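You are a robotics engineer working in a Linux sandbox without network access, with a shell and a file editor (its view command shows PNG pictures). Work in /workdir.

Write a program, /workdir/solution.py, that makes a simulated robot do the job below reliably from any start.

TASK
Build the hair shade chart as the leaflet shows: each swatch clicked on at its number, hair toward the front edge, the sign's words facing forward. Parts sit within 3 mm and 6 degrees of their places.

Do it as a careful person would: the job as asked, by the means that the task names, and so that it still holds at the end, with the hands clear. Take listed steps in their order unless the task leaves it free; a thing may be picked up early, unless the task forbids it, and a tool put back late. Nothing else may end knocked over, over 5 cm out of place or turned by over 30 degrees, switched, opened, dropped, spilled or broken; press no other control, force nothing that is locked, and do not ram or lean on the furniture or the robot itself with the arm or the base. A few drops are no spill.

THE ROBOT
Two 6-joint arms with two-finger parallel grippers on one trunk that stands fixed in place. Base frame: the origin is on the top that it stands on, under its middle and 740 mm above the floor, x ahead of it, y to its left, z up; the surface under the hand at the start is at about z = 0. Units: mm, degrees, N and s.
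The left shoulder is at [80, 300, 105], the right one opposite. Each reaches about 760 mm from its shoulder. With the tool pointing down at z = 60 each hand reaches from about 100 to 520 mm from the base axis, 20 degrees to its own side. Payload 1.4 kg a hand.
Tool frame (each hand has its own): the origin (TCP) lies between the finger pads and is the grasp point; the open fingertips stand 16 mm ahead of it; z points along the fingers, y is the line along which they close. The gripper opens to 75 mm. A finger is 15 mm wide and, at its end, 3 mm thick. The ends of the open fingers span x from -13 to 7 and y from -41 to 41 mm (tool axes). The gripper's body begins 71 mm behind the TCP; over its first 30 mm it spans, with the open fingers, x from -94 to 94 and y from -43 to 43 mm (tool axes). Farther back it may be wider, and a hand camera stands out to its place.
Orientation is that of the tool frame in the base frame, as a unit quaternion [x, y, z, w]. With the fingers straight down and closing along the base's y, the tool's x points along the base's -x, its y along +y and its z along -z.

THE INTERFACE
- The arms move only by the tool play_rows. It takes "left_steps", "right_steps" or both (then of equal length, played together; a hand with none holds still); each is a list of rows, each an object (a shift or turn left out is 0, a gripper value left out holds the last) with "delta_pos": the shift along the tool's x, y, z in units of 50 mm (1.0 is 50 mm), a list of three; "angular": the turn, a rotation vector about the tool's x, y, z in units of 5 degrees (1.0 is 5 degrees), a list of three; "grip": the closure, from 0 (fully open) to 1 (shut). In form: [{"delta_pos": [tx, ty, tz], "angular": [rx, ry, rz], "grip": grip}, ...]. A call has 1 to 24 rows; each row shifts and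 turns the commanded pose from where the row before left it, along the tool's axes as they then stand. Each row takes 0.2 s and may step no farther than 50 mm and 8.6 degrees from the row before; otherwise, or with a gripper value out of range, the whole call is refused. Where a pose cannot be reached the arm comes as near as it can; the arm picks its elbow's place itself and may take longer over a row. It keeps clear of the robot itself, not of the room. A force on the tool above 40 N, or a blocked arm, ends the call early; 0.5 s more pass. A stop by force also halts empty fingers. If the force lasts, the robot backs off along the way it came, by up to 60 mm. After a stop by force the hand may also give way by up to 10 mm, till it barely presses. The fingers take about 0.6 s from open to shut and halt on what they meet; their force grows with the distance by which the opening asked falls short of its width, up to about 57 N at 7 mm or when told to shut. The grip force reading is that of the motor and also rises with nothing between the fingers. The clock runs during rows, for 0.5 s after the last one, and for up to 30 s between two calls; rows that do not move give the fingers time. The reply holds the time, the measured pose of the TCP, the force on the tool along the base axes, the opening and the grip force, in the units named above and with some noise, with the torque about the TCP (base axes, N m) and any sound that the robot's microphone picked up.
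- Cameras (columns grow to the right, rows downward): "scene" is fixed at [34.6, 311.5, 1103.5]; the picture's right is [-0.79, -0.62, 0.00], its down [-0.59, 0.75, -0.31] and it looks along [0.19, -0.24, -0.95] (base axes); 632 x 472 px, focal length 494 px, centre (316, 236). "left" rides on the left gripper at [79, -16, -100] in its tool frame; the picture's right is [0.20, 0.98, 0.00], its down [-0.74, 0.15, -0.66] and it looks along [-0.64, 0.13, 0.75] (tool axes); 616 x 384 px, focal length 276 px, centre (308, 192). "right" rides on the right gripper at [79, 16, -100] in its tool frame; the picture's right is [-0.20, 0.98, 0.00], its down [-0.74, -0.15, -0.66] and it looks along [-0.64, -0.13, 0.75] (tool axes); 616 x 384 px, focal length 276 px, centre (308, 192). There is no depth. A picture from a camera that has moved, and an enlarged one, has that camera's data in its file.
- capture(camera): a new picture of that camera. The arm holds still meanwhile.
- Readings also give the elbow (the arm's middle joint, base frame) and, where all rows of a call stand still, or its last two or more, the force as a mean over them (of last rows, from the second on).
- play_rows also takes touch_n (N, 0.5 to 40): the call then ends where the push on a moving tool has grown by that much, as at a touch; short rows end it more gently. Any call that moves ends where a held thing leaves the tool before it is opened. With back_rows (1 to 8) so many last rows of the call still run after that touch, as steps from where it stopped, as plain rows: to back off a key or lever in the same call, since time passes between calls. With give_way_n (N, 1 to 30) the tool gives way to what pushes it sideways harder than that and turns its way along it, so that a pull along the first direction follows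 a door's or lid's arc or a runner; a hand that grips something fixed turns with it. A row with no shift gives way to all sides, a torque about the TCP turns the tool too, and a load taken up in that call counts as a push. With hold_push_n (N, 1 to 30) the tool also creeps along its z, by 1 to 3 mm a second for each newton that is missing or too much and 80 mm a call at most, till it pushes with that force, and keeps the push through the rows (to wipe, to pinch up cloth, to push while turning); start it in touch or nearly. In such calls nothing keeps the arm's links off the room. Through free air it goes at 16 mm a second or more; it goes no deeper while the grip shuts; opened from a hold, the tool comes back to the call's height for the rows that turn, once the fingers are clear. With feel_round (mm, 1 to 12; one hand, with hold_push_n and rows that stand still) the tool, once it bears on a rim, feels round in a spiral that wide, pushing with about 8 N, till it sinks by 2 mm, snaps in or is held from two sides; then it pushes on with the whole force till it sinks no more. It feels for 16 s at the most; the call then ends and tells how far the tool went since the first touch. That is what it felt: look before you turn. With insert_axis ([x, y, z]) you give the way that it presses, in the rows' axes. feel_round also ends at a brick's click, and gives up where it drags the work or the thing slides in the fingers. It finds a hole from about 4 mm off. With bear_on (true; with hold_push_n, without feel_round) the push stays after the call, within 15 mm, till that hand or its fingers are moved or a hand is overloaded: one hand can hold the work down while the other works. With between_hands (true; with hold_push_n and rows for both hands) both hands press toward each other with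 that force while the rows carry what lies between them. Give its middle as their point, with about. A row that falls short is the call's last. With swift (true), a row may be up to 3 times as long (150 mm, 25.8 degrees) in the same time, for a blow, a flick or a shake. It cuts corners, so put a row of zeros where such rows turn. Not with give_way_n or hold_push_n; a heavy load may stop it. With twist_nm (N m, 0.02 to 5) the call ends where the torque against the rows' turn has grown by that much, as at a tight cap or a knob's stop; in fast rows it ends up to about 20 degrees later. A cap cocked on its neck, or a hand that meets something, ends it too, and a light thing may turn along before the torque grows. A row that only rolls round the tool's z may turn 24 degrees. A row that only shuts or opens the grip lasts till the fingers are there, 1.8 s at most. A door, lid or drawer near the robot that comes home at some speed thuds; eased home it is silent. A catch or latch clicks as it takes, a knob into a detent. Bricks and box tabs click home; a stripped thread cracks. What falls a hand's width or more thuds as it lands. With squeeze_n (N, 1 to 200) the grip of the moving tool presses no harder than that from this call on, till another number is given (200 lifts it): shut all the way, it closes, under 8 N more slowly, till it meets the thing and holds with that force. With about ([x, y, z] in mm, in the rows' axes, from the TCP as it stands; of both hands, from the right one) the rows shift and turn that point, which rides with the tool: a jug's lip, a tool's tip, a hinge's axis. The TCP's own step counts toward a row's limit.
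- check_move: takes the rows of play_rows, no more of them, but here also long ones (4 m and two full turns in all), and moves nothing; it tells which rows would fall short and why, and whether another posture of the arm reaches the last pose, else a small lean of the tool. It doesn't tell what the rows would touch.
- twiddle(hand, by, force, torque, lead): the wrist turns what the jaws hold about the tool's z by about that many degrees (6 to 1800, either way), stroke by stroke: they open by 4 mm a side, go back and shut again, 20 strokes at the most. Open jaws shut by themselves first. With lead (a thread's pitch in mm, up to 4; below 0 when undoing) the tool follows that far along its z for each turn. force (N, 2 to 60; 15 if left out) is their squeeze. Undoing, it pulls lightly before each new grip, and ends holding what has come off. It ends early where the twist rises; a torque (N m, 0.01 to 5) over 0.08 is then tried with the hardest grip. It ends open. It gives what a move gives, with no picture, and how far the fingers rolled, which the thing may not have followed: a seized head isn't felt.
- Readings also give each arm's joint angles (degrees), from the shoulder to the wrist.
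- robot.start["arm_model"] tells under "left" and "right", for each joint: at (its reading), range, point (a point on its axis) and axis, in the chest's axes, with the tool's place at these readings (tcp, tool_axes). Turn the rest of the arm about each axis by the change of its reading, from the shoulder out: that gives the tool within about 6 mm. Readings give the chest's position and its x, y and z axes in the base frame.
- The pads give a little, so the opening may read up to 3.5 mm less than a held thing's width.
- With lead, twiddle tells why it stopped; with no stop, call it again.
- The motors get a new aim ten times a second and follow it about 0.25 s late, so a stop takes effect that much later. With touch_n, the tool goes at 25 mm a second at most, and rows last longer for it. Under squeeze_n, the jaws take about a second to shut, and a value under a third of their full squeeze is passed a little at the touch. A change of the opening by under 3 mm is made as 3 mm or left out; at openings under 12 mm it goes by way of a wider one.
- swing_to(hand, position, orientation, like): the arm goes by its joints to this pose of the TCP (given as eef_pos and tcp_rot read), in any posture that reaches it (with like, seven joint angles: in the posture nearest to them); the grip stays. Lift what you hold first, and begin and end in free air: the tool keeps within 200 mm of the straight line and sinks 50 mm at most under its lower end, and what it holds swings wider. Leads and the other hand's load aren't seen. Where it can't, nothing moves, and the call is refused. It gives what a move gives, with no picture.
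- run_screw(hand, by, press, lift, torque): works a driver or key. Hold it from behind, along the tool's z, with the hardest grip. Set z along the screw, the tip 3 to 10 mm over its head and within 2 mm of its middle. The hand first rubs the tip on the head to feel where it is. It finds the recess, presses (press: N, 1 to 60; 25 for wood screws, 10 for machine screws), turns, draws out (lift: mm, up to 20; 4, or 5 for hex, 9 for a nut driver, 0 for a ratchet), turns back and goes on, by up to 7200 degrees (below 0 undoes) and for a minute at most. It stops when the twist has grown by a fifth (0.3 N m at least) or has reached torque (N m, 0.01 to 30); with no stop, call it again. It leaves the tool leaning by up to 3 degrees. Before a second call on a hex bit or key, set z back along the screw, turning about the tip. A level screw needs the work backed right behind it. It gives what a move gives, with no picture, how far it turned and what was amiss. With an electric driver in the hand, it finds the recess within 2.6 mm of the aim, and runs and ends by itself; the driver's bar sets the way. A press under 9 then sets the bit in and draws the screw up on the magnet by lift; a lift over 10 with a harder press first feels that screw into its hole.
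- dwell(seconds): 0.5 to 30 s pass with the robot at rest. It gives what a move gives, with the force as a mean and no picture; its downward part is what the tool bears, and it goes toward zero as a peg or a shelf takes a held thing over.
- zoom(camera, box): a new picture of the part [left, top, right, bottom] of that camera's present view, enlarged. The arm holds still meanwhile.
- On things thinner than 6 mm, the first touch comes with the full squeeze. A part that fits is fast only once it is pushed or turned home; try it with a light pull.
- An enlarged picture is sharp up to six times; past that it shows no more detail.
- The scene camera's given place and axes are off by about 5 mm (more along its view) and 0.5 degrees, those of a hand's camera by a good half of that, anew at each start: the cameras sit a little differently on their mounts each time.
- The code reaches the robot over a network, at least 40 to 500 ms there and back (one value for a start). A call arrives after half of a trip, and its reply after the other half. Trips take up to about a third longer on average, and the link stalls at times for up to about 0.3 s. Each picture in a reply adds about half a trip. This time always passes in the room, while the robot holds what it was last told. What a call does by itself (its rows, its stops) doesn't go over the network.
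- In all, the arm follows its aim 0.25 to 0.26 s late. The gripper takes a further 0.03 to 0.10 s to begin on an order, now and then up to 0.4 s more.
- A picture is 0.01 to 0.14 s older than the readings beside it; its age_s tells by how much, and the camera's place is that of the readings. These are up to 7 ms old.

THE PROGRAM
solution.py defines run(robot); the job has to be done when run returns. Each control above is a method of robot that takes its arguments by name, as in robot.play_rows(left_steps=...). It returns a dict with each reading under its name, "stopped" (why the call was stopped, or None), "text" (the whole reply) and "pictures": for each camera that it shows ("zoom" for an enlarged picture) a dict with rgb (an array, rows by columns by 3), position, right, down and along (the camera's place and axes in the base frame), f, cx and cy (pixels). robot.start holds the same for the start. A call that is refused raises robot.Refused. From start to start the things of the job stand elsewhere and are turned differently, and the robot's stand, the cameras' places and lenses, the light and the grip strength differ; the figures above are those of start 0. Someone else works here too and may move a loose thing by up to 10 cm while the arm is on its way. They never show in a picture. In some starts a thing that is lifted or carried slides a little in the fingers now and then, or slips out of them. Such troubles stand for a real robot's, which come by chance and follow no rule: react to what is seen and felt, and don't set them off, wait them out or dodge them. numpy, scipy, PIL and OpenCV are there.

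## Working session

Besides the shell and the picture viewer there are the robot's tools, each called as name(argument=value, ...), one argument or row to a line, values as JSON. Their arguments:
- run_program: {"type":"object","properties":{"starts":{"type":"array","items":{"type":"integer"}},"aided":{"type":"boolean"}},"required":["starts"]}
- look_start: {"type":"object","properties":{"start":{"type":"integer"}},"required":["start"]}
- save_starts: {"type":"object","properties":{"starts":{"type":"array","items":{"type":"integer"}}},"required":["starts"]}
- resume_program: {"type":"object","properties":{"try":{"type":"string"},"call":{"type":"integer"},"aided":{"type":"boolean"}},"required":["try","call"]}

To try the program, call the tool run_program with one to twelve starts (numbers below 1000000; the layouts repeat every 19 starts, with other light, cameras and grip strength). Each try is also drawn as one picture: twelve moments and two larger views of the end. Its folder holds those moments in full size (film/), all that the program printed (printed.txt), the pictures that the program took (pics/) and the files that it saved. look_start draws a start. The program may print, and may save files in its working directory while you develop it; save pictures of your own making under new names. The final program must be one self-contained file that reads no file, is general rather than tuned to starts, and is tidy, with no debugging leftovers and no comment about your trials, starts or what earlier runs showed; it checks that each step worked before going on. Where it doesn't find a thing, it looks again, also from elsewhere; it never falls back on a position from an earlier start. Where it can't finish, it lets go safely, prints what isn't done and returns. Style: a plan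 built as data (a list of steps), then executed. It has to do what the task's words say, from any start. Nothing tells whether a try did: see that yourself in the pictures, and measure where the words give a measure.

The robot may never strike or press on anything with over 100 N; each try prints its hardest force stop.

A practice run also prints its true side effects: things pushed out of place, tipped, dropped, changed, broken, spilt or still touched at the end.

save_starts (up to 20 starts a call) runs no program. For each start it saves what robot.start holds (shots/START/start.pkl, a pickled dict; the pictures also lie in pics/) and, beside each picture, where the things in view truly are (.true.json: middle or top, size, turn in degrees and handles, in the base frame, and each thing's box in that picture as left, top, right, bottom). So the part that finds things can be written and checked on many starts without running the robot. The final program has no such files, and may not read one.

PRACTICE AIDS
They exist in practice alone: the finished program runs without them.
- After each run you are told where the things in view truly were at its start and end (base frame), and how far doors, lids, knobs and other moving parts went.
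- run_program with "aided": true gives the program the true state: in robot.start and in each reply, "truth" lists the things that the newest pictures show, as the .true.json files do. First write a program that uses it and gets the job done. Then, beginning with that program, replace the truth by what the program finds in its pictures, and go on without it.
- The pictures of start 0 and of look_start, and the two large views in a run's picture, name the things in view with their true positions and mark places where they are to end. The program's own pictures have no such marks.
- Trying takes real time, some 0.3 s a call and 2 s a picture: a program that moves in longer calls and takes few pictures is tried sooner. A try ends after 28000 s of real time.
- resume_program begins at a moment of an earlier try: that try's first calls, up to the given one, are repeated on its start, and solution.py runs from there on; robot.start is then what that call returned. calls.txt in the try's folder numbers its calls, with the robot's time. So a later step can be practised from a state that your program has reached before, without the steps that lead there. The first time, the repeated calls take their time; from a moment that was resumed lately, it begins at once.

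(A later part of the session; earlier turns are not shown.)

View /workdir/v/a.png

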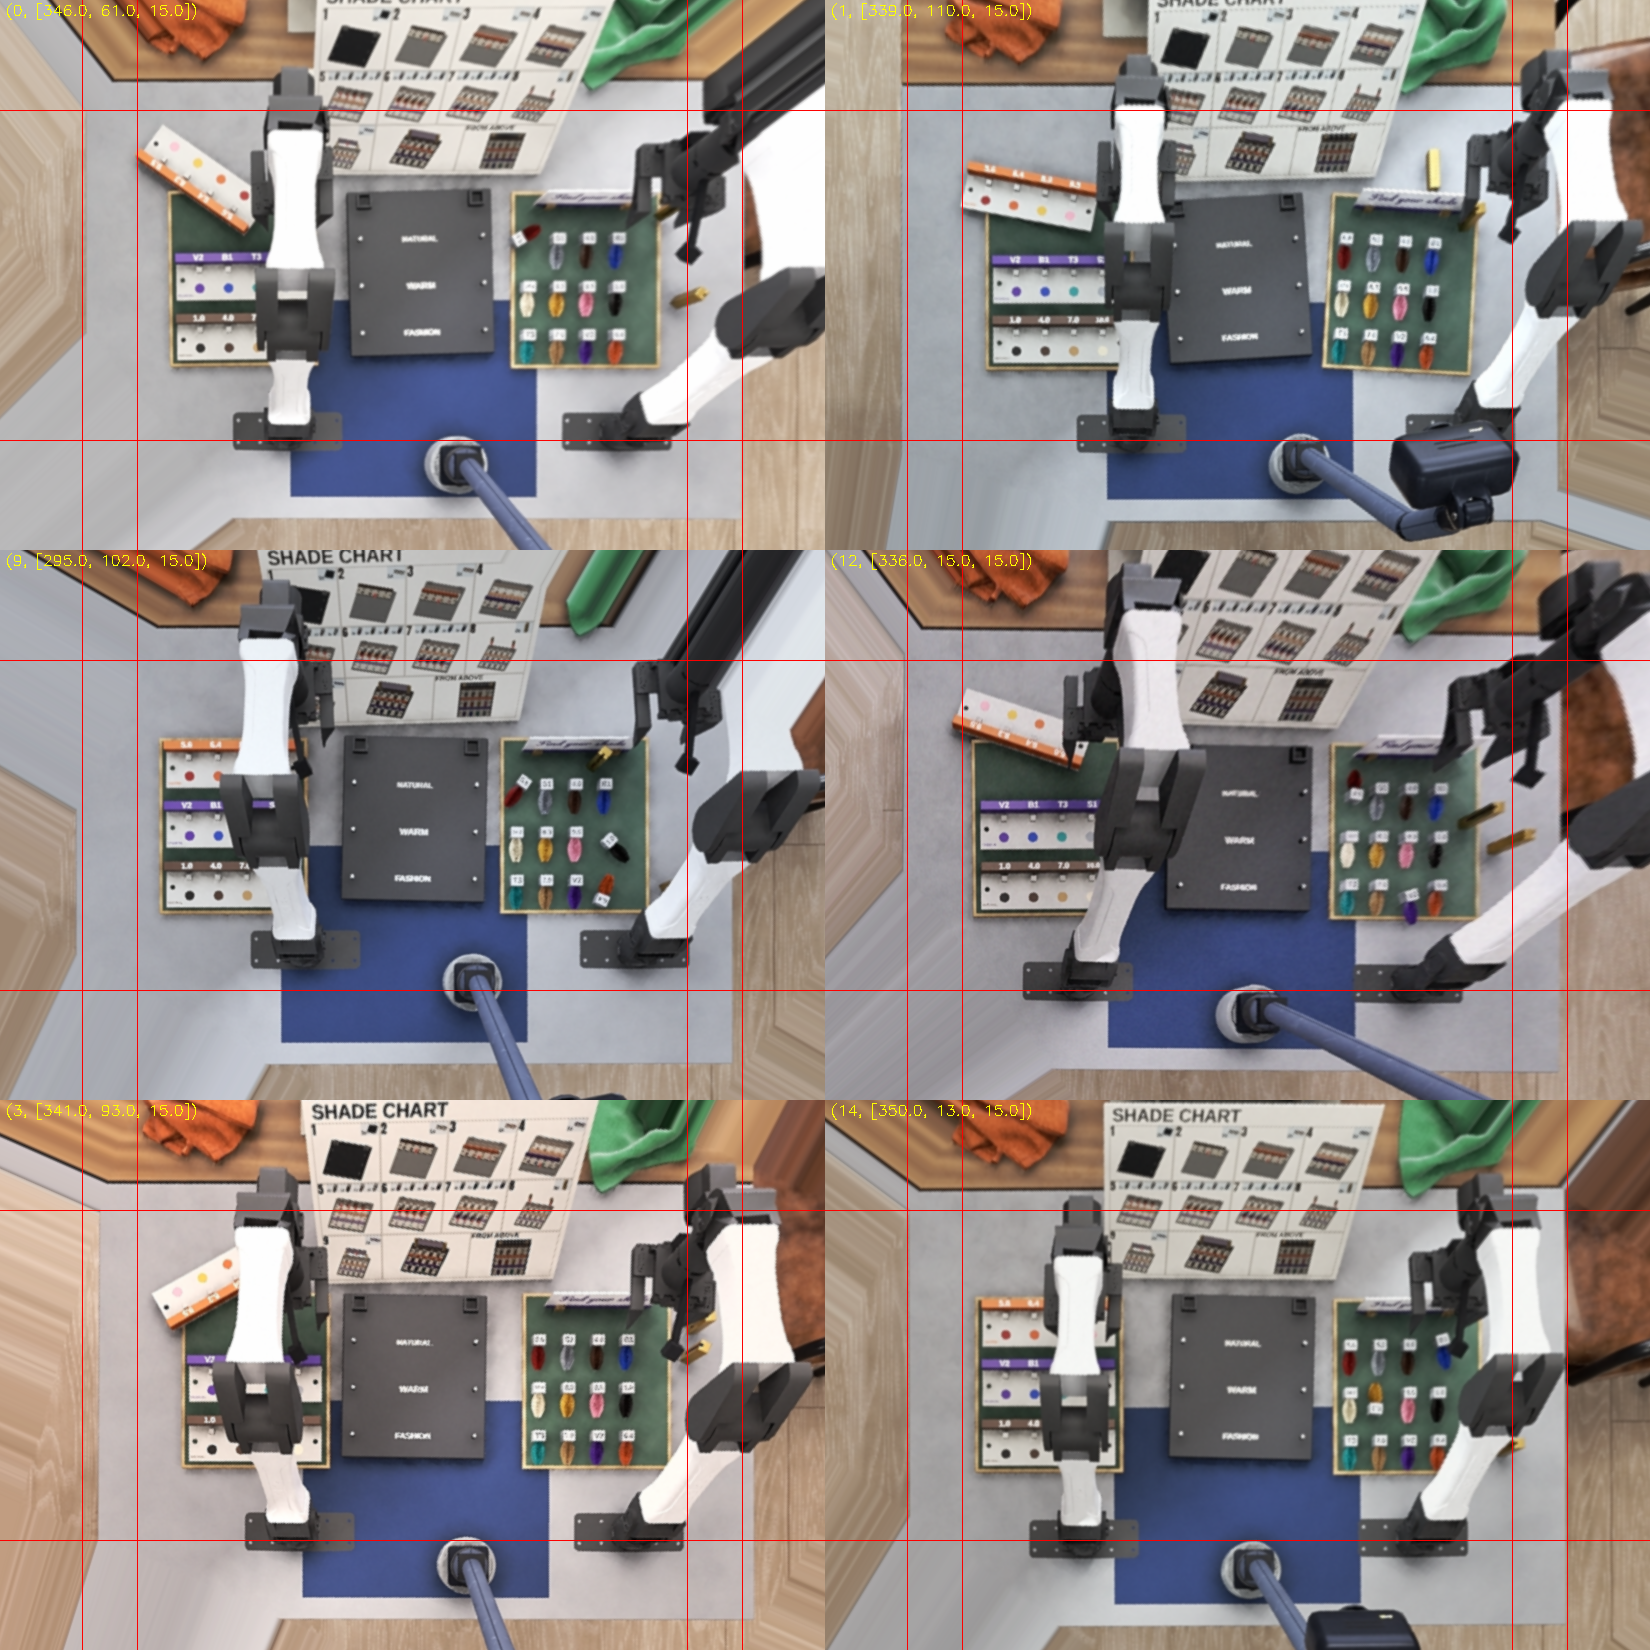

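```bash
cd /workdir && for s in 32 39 40 44 47; do echo == $s; grep -E "confirm" runs/017_start$s/out.txt | tail -21 | grep -v -E "tray|leaflet" | sed -E 's/.*confirm (swatch )?//; s/\[[^]]*\] \[/[/' | tr '\n' ';'; echo; done; awk '$1>=466 && $1<=700' runs/017_start39/out.txt | grep -E "move|SETBACK|hunt|lying|RESULT|confirm .* post|!!|DOWN" | cut -c1-170
```

```text
== 32
fashion strip [0.5 0.73 0. ];1.0 [0.77 0.88 0.63];4.0 [0.82 0.86 0.66];7.0 [0.82 0.77 0.66];10.0 [0.74 0.82 0.66];5.6 [0.86 0.82 0.66];6.4 [0.85 0.86 0.63];8.3 [0.81 0.8 0.67];9.5 [0.78 0.88 0.65];V2 [0.84 0.87 0.64];B1 [0.82 0.86 0.65];T3 [0.84 0.88 0.66];S1 [0.74 0.81 0.65];left post [0.31 0.67 0.35];right post [0.56 0.69 0.06];sign [0.66 0.72 0.56];left post [0.31 0.67 0.35];right post [0.56 0.69 0.06];
== 39
fashion strip [0.45 0.72 0. ];1.0 [0.74 0.85 0.58];4.0 [0.8 0.86 0.66];7.0 [0.81 0.75 0.65];10.0 [0.73 0.82 0.66];5.6 [0.86 0.89 0.66];6.4 [0.84 0.87 0.62];8.3 [0.83 0.85 0.67];9.5 [0.81 0.86 0.65];V2 [0.85 0.88 0.59];B1 [0.82 0.87 0.64];T3 [0.85 0.89 0.65];S1 [0.75 0.84 0.66];left post [0.24 0.8 0.35];right post [0.38 0.77 0.11];sign [0.63 0.64 0.53];left post [0.24 0.8 0.35];right post [0.38 0.77 0.11];
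== 40
fashion strip [0.45 0.74 0. ];1.0 [0.74 0.86 0.6 ];4.0 [0.78 0.87 0.65];7.0 [0.8 0.8 0.67];10.0 [0.75 0.84 0.66];5.6 [0.81 0.91 0.66];6.4 [0.81 0.87 0.6 ];8.3 [0.82 0.84 0.65];9.5 [0.77 0.87 0.64];V2 [0.83 0.83 0.6 ];B1 [0.8 0.86 0.63];T3 [0.83 0.88 0.66];S1 [0.72 0.84 0.66];left post [0.39 0.7 0.35];right post [0.47 0.72 0.27];sign [0.63 0.62 0.5 ];left post [0.39 0.7 0.35];right post [0.47 0.72 0.27];
== 44
fashion strip [0.48 0.75 0. ];1.0 [0.73 0.88 0.65];4.0 [0.79 0.88 0.66];7.0 [0.8 0.79 0.67];10.0 [0.74 0.81 0.67];5.6 [0.81 0.86 0.66];6.4 [0.8 0.84 0.63];8.3 [0.79 0.81 0.66];9.5 [0.76 0.84 0.65];V2 [0.83 0.85 0.61];B1 [0.8 0.82 0.66];T3 [0.83 0.9 0.67];S1 [0.71 0.78 0.66];left post [0.24 0.69 0.35];right post [0.46 0.78 0.2 ];sign [0.64 0.66 0.55];left post [0.24 0.69 0.35];right post [0.46 0.78 0.2 ];
== 47
natural strip [0.27 0.83 0. ];warm strip [0.33 0.88 0. ];fashion strip [0.47 0.74 0. ];1.0 [0.73 0.9 0.55];4.0 [0.79 0.83 0.63];7.0 [0.77 0.8 0.65];10.0 [0.71 0.84 0.64];5.6 [0.85 0.86 0.63];6.4 [0.81 0.81 0.57];8.3 [0.82 0.81 0.65];9.5 [0.8 0.82 0.6 ];V2 [0.82 0.91 0.57];B1 [0.8 0.88 0.62];T3 [0.85 0.84 0.64];S1 [0.77 0.79 0.66];left post [0.76 0.71 0.35];right post [0.62 0.66 0.29];sign [0.66 0.66 0.49];
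467 930   lying left post [-0.46 2.67 -2.05 1.6 1.18 -0.16] [0.86 0.82 0.56]
467 930   RESULT left post [-0.94 3.72 -2.03 1.68 1.07 -0.16]
467 930  move right 3.93 False [ 332.08 -245.53 14.9 ] -100 90 grip [0.99 0. 0.13] [ 0. 0. 16.]
470 959   lying right post [-0.53 -1.27 -0.88 -2.7 0.11 -1.6 ] [0.88 0.56 0. ]
470 959   hunt right post [ 506.01 -242.98 6.36] 10 89 [ 0.85 0.87 0. -0.18]
470 959 SETBACK it is not where it seemed to be
484 976   confirm left post [ 1.22 -0.17 0. -0. -0. 0.46] [0.15 0.81 0.35]
484 976   confirm left post [ 1.22 -0.17 0. -0. -0. 0.46] [0.15 0.81 0.35]
484 976   confirm right post [ 0.12 0.39 0. -0. 0. 0.58] [0.88 0.58 0. ]
484 976   hunt left post [ 575.39 -241.47 9. ] -179 90 [0.92 0.84 0. 0.26]
484 976   hunt right post [198.56 310.29 8.98] -178 20 [ 0.62 0.47 0. -0.42]
494 1006   hunt right post [343.4 -64.22 15. ] -3 90 [ 0.34 0.3 0. -0.86]
501 1015   hunt right post [230.05 -56.55 9.08] -160 20 [ 0.35 0.63 0. -0.52]
508 1027   hunt right post [512.56 365.41 15. ] -111 90 [0.89 0.64 0. 0.03]
508 1027  move left 3.3 False [488.08 309.53 15. ] 100 90 grip [0.99 0. 0.13] [ 0. 0. 54.]
512 1066   lying right post [-3.25 -0.52 0.01 1.32 0.4 -0.26] [0.2 0.14 0.1 ]
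512 1066   hunt right post [480.66 296.5 11.49] 161 89 [ 0.62 0.84 0. -0.04]
512 1066 SETBACK it is not where it seemed to be
526 1084   confirm left post [-0.02 0.03 -0. 0. 0. 0.05] [0.91 0.84 0. ]
526 1084   confirm right post [-0.67 0.57 -0. 0. -0. -0.04] [0.08 0.47 0. ]
526 1084   hunt right post [353.18 22.11 40.28] 155 20 [ 0.38 0.68 0.18 -0.35]
536 1109   hunt right post [ 293.21 -313.2 8.9 ] 134 20 [ 0.33 0.54 0. -0.73]
543 1118   hunt right post [233.69 -56.96 9.08] -158 20 [ 0.27 0.61 0. -0.62]
550 1131   hunt right post [487.55 272.9 3.08] -113 20 [0.91 0.59 0.35 0.17]
550 1131  move left 0.91 True [475.5 25.44 16. ] -176 0 grip [ 0. 0.38 -0.92] [ 0. 0. 54.]
554 1148   lying right post [ 1.1 1.39 0.13 -3.93 3.54 -0.11] [0.83 0.73 0.56]
558 1156    !! {'stopped': 'stopped in row 4 (left hand): the held thing left the tool; the commanded pose is now the measured one'}
558 1156 SETBACK stopped in row 4 (left hand): the held thing left the tool; the commanded pose is now the measured one
575 1172   confirm left post [-0.03 0.01 -0. 0. 0. 0.03] [0.92 0.84 0. ]
575 1172   hunt right post [353.68 21.67 39.08] 156 20 [ 0.37 0.69 0.18 -0.35]
585 1196   hunt right post [ 275.97 -314.17 8.98] 94 20 [ 0.25 0.66 -0. -0.59]
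592 1205   hunt right post [198.01 -52.56 6. ] -65 0 [ 0.33 0.48 0. -0.69]
599 1215   hunt right post [482.76 263.87 -0. ] 70 0 [0.77 0.63 0.7 0.25]
599 1215  move left 0.78 True [475.5 25.44 16. ] -176 0 grip [ 0. 0.61 -0.79] [ 0. 0. 54.]
603 1231   lying right post [-0.85 3.3 -2.76 -0.32 0.73 -1.62] [0.61 0.52 0. ]
603 1231   hunt right post [466.99 226.97 14.25] 3 1 [0.77 0.87 0.7 0.24]
603 1231  move left 1.53 False [482. 320. 6.] 100 0 grip [ 0. -0.26 -0.97] [ 0. 0. 54.]
606 1250   lying right post [-2.71 -3.17 1.14 -2.1 -1.22 2.27] [0.89 0.78 0.35]
616 1269  move left 0.48 True [475.5 25.44 16. ] -176 0 grip [-0.38 0. -0.92] [ 0. 0. 54.]
618 1273   lying right post [-0.75 -0.13 0.11 0.41 -0.21 0.72] [0.93 0.85 0.35]
630 1299   DOWN [[ 1.62 0. -1.37]] [ 0. -0.4 0. ]
633 1302   lying right post [ 0.07 -0.89 -0.13 0.58 0.1 0.67] [0.77 0.76 0.35]
633 1302   RESULT right post [ 0.03 0.54 -0.13 -0.58 -0.06 0.67]
647 1316   confirm right post [ 0.47 -0.81 -0. -0. -0. 0.22] [0.34 0.72 0.54]
647 1316   confirm left post [-0.03 0.02 -0. 0. 0. 0.02] [0.92 0.84 0. ]
647 1316   confirm right post [ 0.47 -0.81 -0. -0. -0. 0.22] [0.34 0.72 0.54]
647 1316   hunt right post [475.89 24.42 16. ] -86 0 [ 0.34 0.72 0.54 -0.16]
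649 1337  move right 0.58 True [475.42 25.23 16. ] -176 0 grip [-0.5 0. -0.87] [ 0. 0. 54.]
652 1342   lying right post [ 1.93 -0.71 -1.01 -0.23 -0.59 -2.16] [0.72 0.85 0.35]
652 1342  move right 3.9 False [ 332.08 -245.53 14.9 ] -100 90 grip [0.99 0. 0.13] [ 0. 0. 16.]
654 1370   lying left post [ 0.36 -0.92 -1.65 0.8 0.22 0.08] [0.87 0.75 0. ]
664 1388  move right 2.18 False [ 230. -136. 6.] 80 0 grip [ 0.79 0. -0.61] [ 0. 0. 54.]
667 1400   lying left post [ 0.27 0.8 -0.11 -0.01 -0.65 -0.02] [0.89 0.86 0.35]
678 1424  move left 0.09 True [462.26 224.8 16. ] 4 0 grip [ 0. -0.38 -0.92] [ 0. 0. 54.]
682 1434   lying left post [0.13 0.16 0.11 0.45 0.42 0.34] [0.67 0.87 0.35]
695 1463   DOWN [[ 1.19 -0.65 0.59]] [ 1.7 -0.7 2.1]
698 1466   lying left post [ 2.07 -2.23 -0.64 -0.66 -1.25 2.6 ] [0.87 0.77 0.35]
698 1466   RESULT left post [ 2.67 -2.8 -0.63 -0.74 -1.21 2.6 ]
```

```bash
cd /workdir && python - <<'E'
import cv2,numpy as np,glob
fs=['runs/017_start39/s%04d_lying.jpg'%n for n in (470,654,667,467,554,603)]
ims=[cv2.resize(cv2.imread(f)[20:260,150:450],None,fx=2,fy=2,interpolation=cv2.INTER_CUBIC) for f in fs]
cv2.imwrite('/workdir/v/a.png',np.vstack([np.hstack(ims[:3]),np.hstack(ims[3:6])]))
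E
awk '$1>=467 && $1<=470 || $1>=652 && $1<=667' runs/017_start39/out.txt | cut -c1-200; grep -E "hunt .* post" runs/017_start39/out.txt | head -3
```

```text
467 930   look left True [ 0.48 0.44 0.08 -0.11 -0.37 0.08] sigma [1.53 1.5 1.41 0.39 0.4 0.37] 0.76 674
467 930   lying left post [-0.46 2.67 -2.05 1.6 1.18 -0.16] [0.86 0.82 0.56]
467 930   RESULT left post [-0.94 3.72 -2.03 1.68 1.07 -0.16]
467 930 == CHECKPOINT right post real 2272 cpu 153
467 930  move right 3.93 False [ 332.08 -245.53 14.9 ] -100 90 grip [0.99 0. 0.13] [ 0. 0. 16.]
470 959   look right False [ 1.17 -0.73 -0.93 -0.37 -0.18 -0.04] sigma [1.92 2.02 1.83 0.46 0.47 0.46] 0.52 374
470 959   lying right post [-0.53 -1.27 -0.88 -2.7 0.11 -1.6 ] [0.88 0.56 0. ]
470 959   hunt right post [ 506.01 -242.98 6.36] 10 89 [ 0.85 0.87 0. -0.18]
470 959 SETBACK it is not where it seemed to be
470 959 == CHECKPOINT right post real 2336 cpu 179
652 1342   look right False [ 0.72 0.81 -2.09 -0.41 -0.44 0.04] sigma [1.46 1.55 1.48 0.35 0.36 0.36] 0.6 921
652 1342   lying right post [ 1.93 -0.71 -1.01 -0.23 -0.59 -2.16] [0.72 0.85 0.35]
652 1342 == CHECKPOINT left post real 3181 cpu 328
652 1342  move right 3.9 False [ 332.08 -245.53 14.9 ] -100 90 grip [0.99 0. 0.13] [ 0. 0. 16.]
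654 1370   look right False [ 0.01 -0.33 0.06 -0.2 -0.1 -0.08] sigma [1.18 1.22 1.22 0.38 0.35 0.34] 0.52 370
654 1370   lying left post [ 0.36 -0.92 -1.65 0.8 0.22 0.08] [0.87 0.75 0. ]
655 1374    settle [ 0. -0.6 1.22 0.01 0.08 -0.11] [ 0.06 -0.16 0.01 0.07 0.01 0.17] [0. 0. 0. 0. 0. 0.]
656 1375   width 17.5
660 1383   look right False [-1.72 0.32 0.1 -0.07 -0.06 0.06] sigma [2.68 2.72 2.01 0.61 0.62 0.55] 0.81 201
660 1383   in hand left post [-0.78 -0.34 0.02 0.06 -0.19 -0.26] [0.46 0.83 0. ]
664 1388 == CHECKPOINT left post real 3296 cpu 353
664 1388  move right 2.18 False [ 230. -136. 6.] 80 0 grip [ 0.79 0. -0.61] [ 0. 0. 54.]
667 1400   look right False [-1.66 0.61 -0.72 0.04 0.38 0.38] sigma [2.63 2.81 2.3 0.63 0.62 0.66] 0.55 1857
667 1400   lying left post [ 0.27 0.8 -0.11 -0.01 -0.65 -0.02] [0.89 0.86 0.35]
16 15   hunt left post [ 439.37 -297.87 5.9 ] -169 0 [0.89 0.84 0.7 0.58]
16 15   hunt right post [ 505.37 -243.01 9. ] 1 90 [0.92 0.84 0. 0.26]
470 959   hunt right post [ 506.01 -242.98 6.36] 10 89 [ 0.85 0.87 0. -0.18]
```

View /workdir/v/a.png

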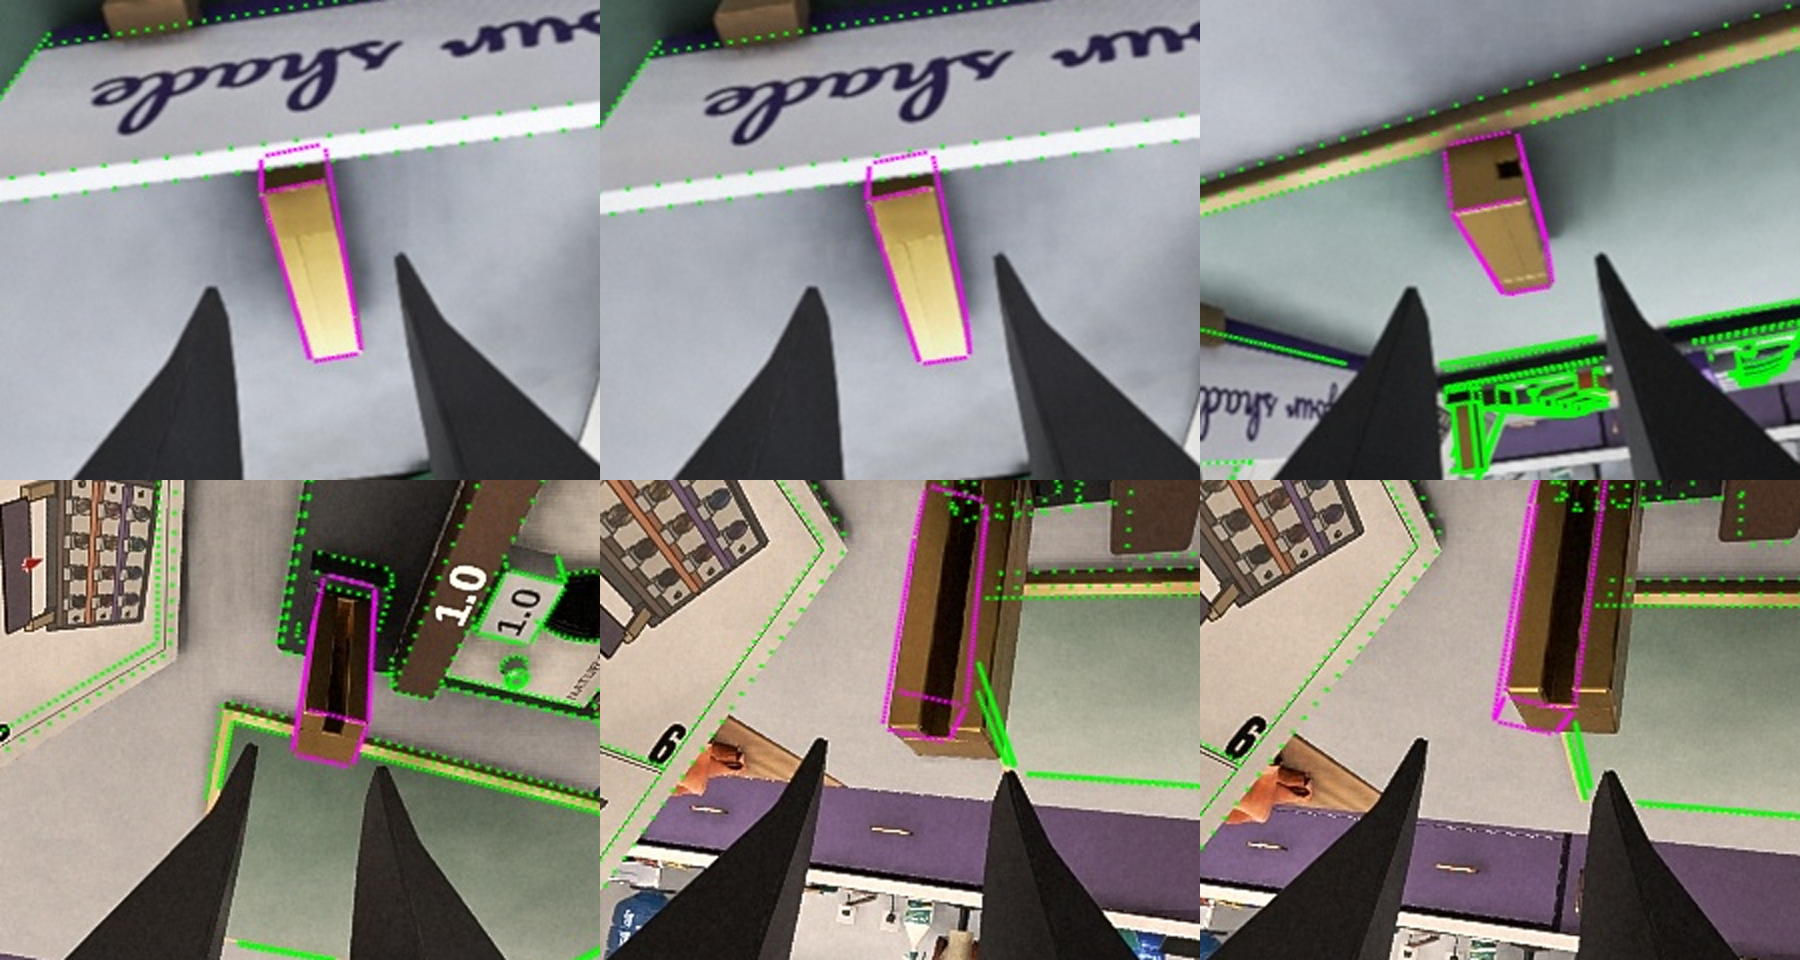

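```bash
cd /workdir/runs && for d in 017_* 010_*; do echo $d $(stat -c %y $d/$(ls $d | grep '^s0' | head -1) | cut -c1-19) $(stat -c %y $d/out.txt | cut -c1-19); done; nproc; free -g | head -2; cat 017_start44/calls.txt | sed -n '100,112p'
```

```text
017_start32 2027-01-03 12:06:39 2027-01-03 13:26:25
017_start39 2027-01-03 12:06:43 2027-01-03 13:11:50
017_start40 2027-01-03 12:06:27 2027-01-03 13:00:35
017_start44 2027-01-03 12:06:31 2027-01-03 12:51:49
017_start47 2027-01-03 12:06:05 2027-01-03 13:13:05
010_start2 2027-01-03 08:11:04 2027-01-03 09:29:12
010_start3 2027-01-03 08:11:00 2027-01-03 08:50:07
010_start7 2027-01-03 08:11:00 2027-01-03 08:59:15
010_start9 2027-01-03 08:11:04 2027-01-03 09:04:56
2
               total        used        free      shared  buff/cache   available
Mem:               3           0           3           0           0           3
100 186.1 s zoom
101 186.3 s zoom
102 186.4 s zoom
103 195.8 s play_rows
104 199.7 s play_rows
105 203.9 s swing_to
106 206.6 s play_rows
107 206.7 s capture
108 210.8 s play_rows
109 212.0 s play_rows
110 212.1 s zoom
111 213.7 s play_rows
112 218.2 s play_rows
```

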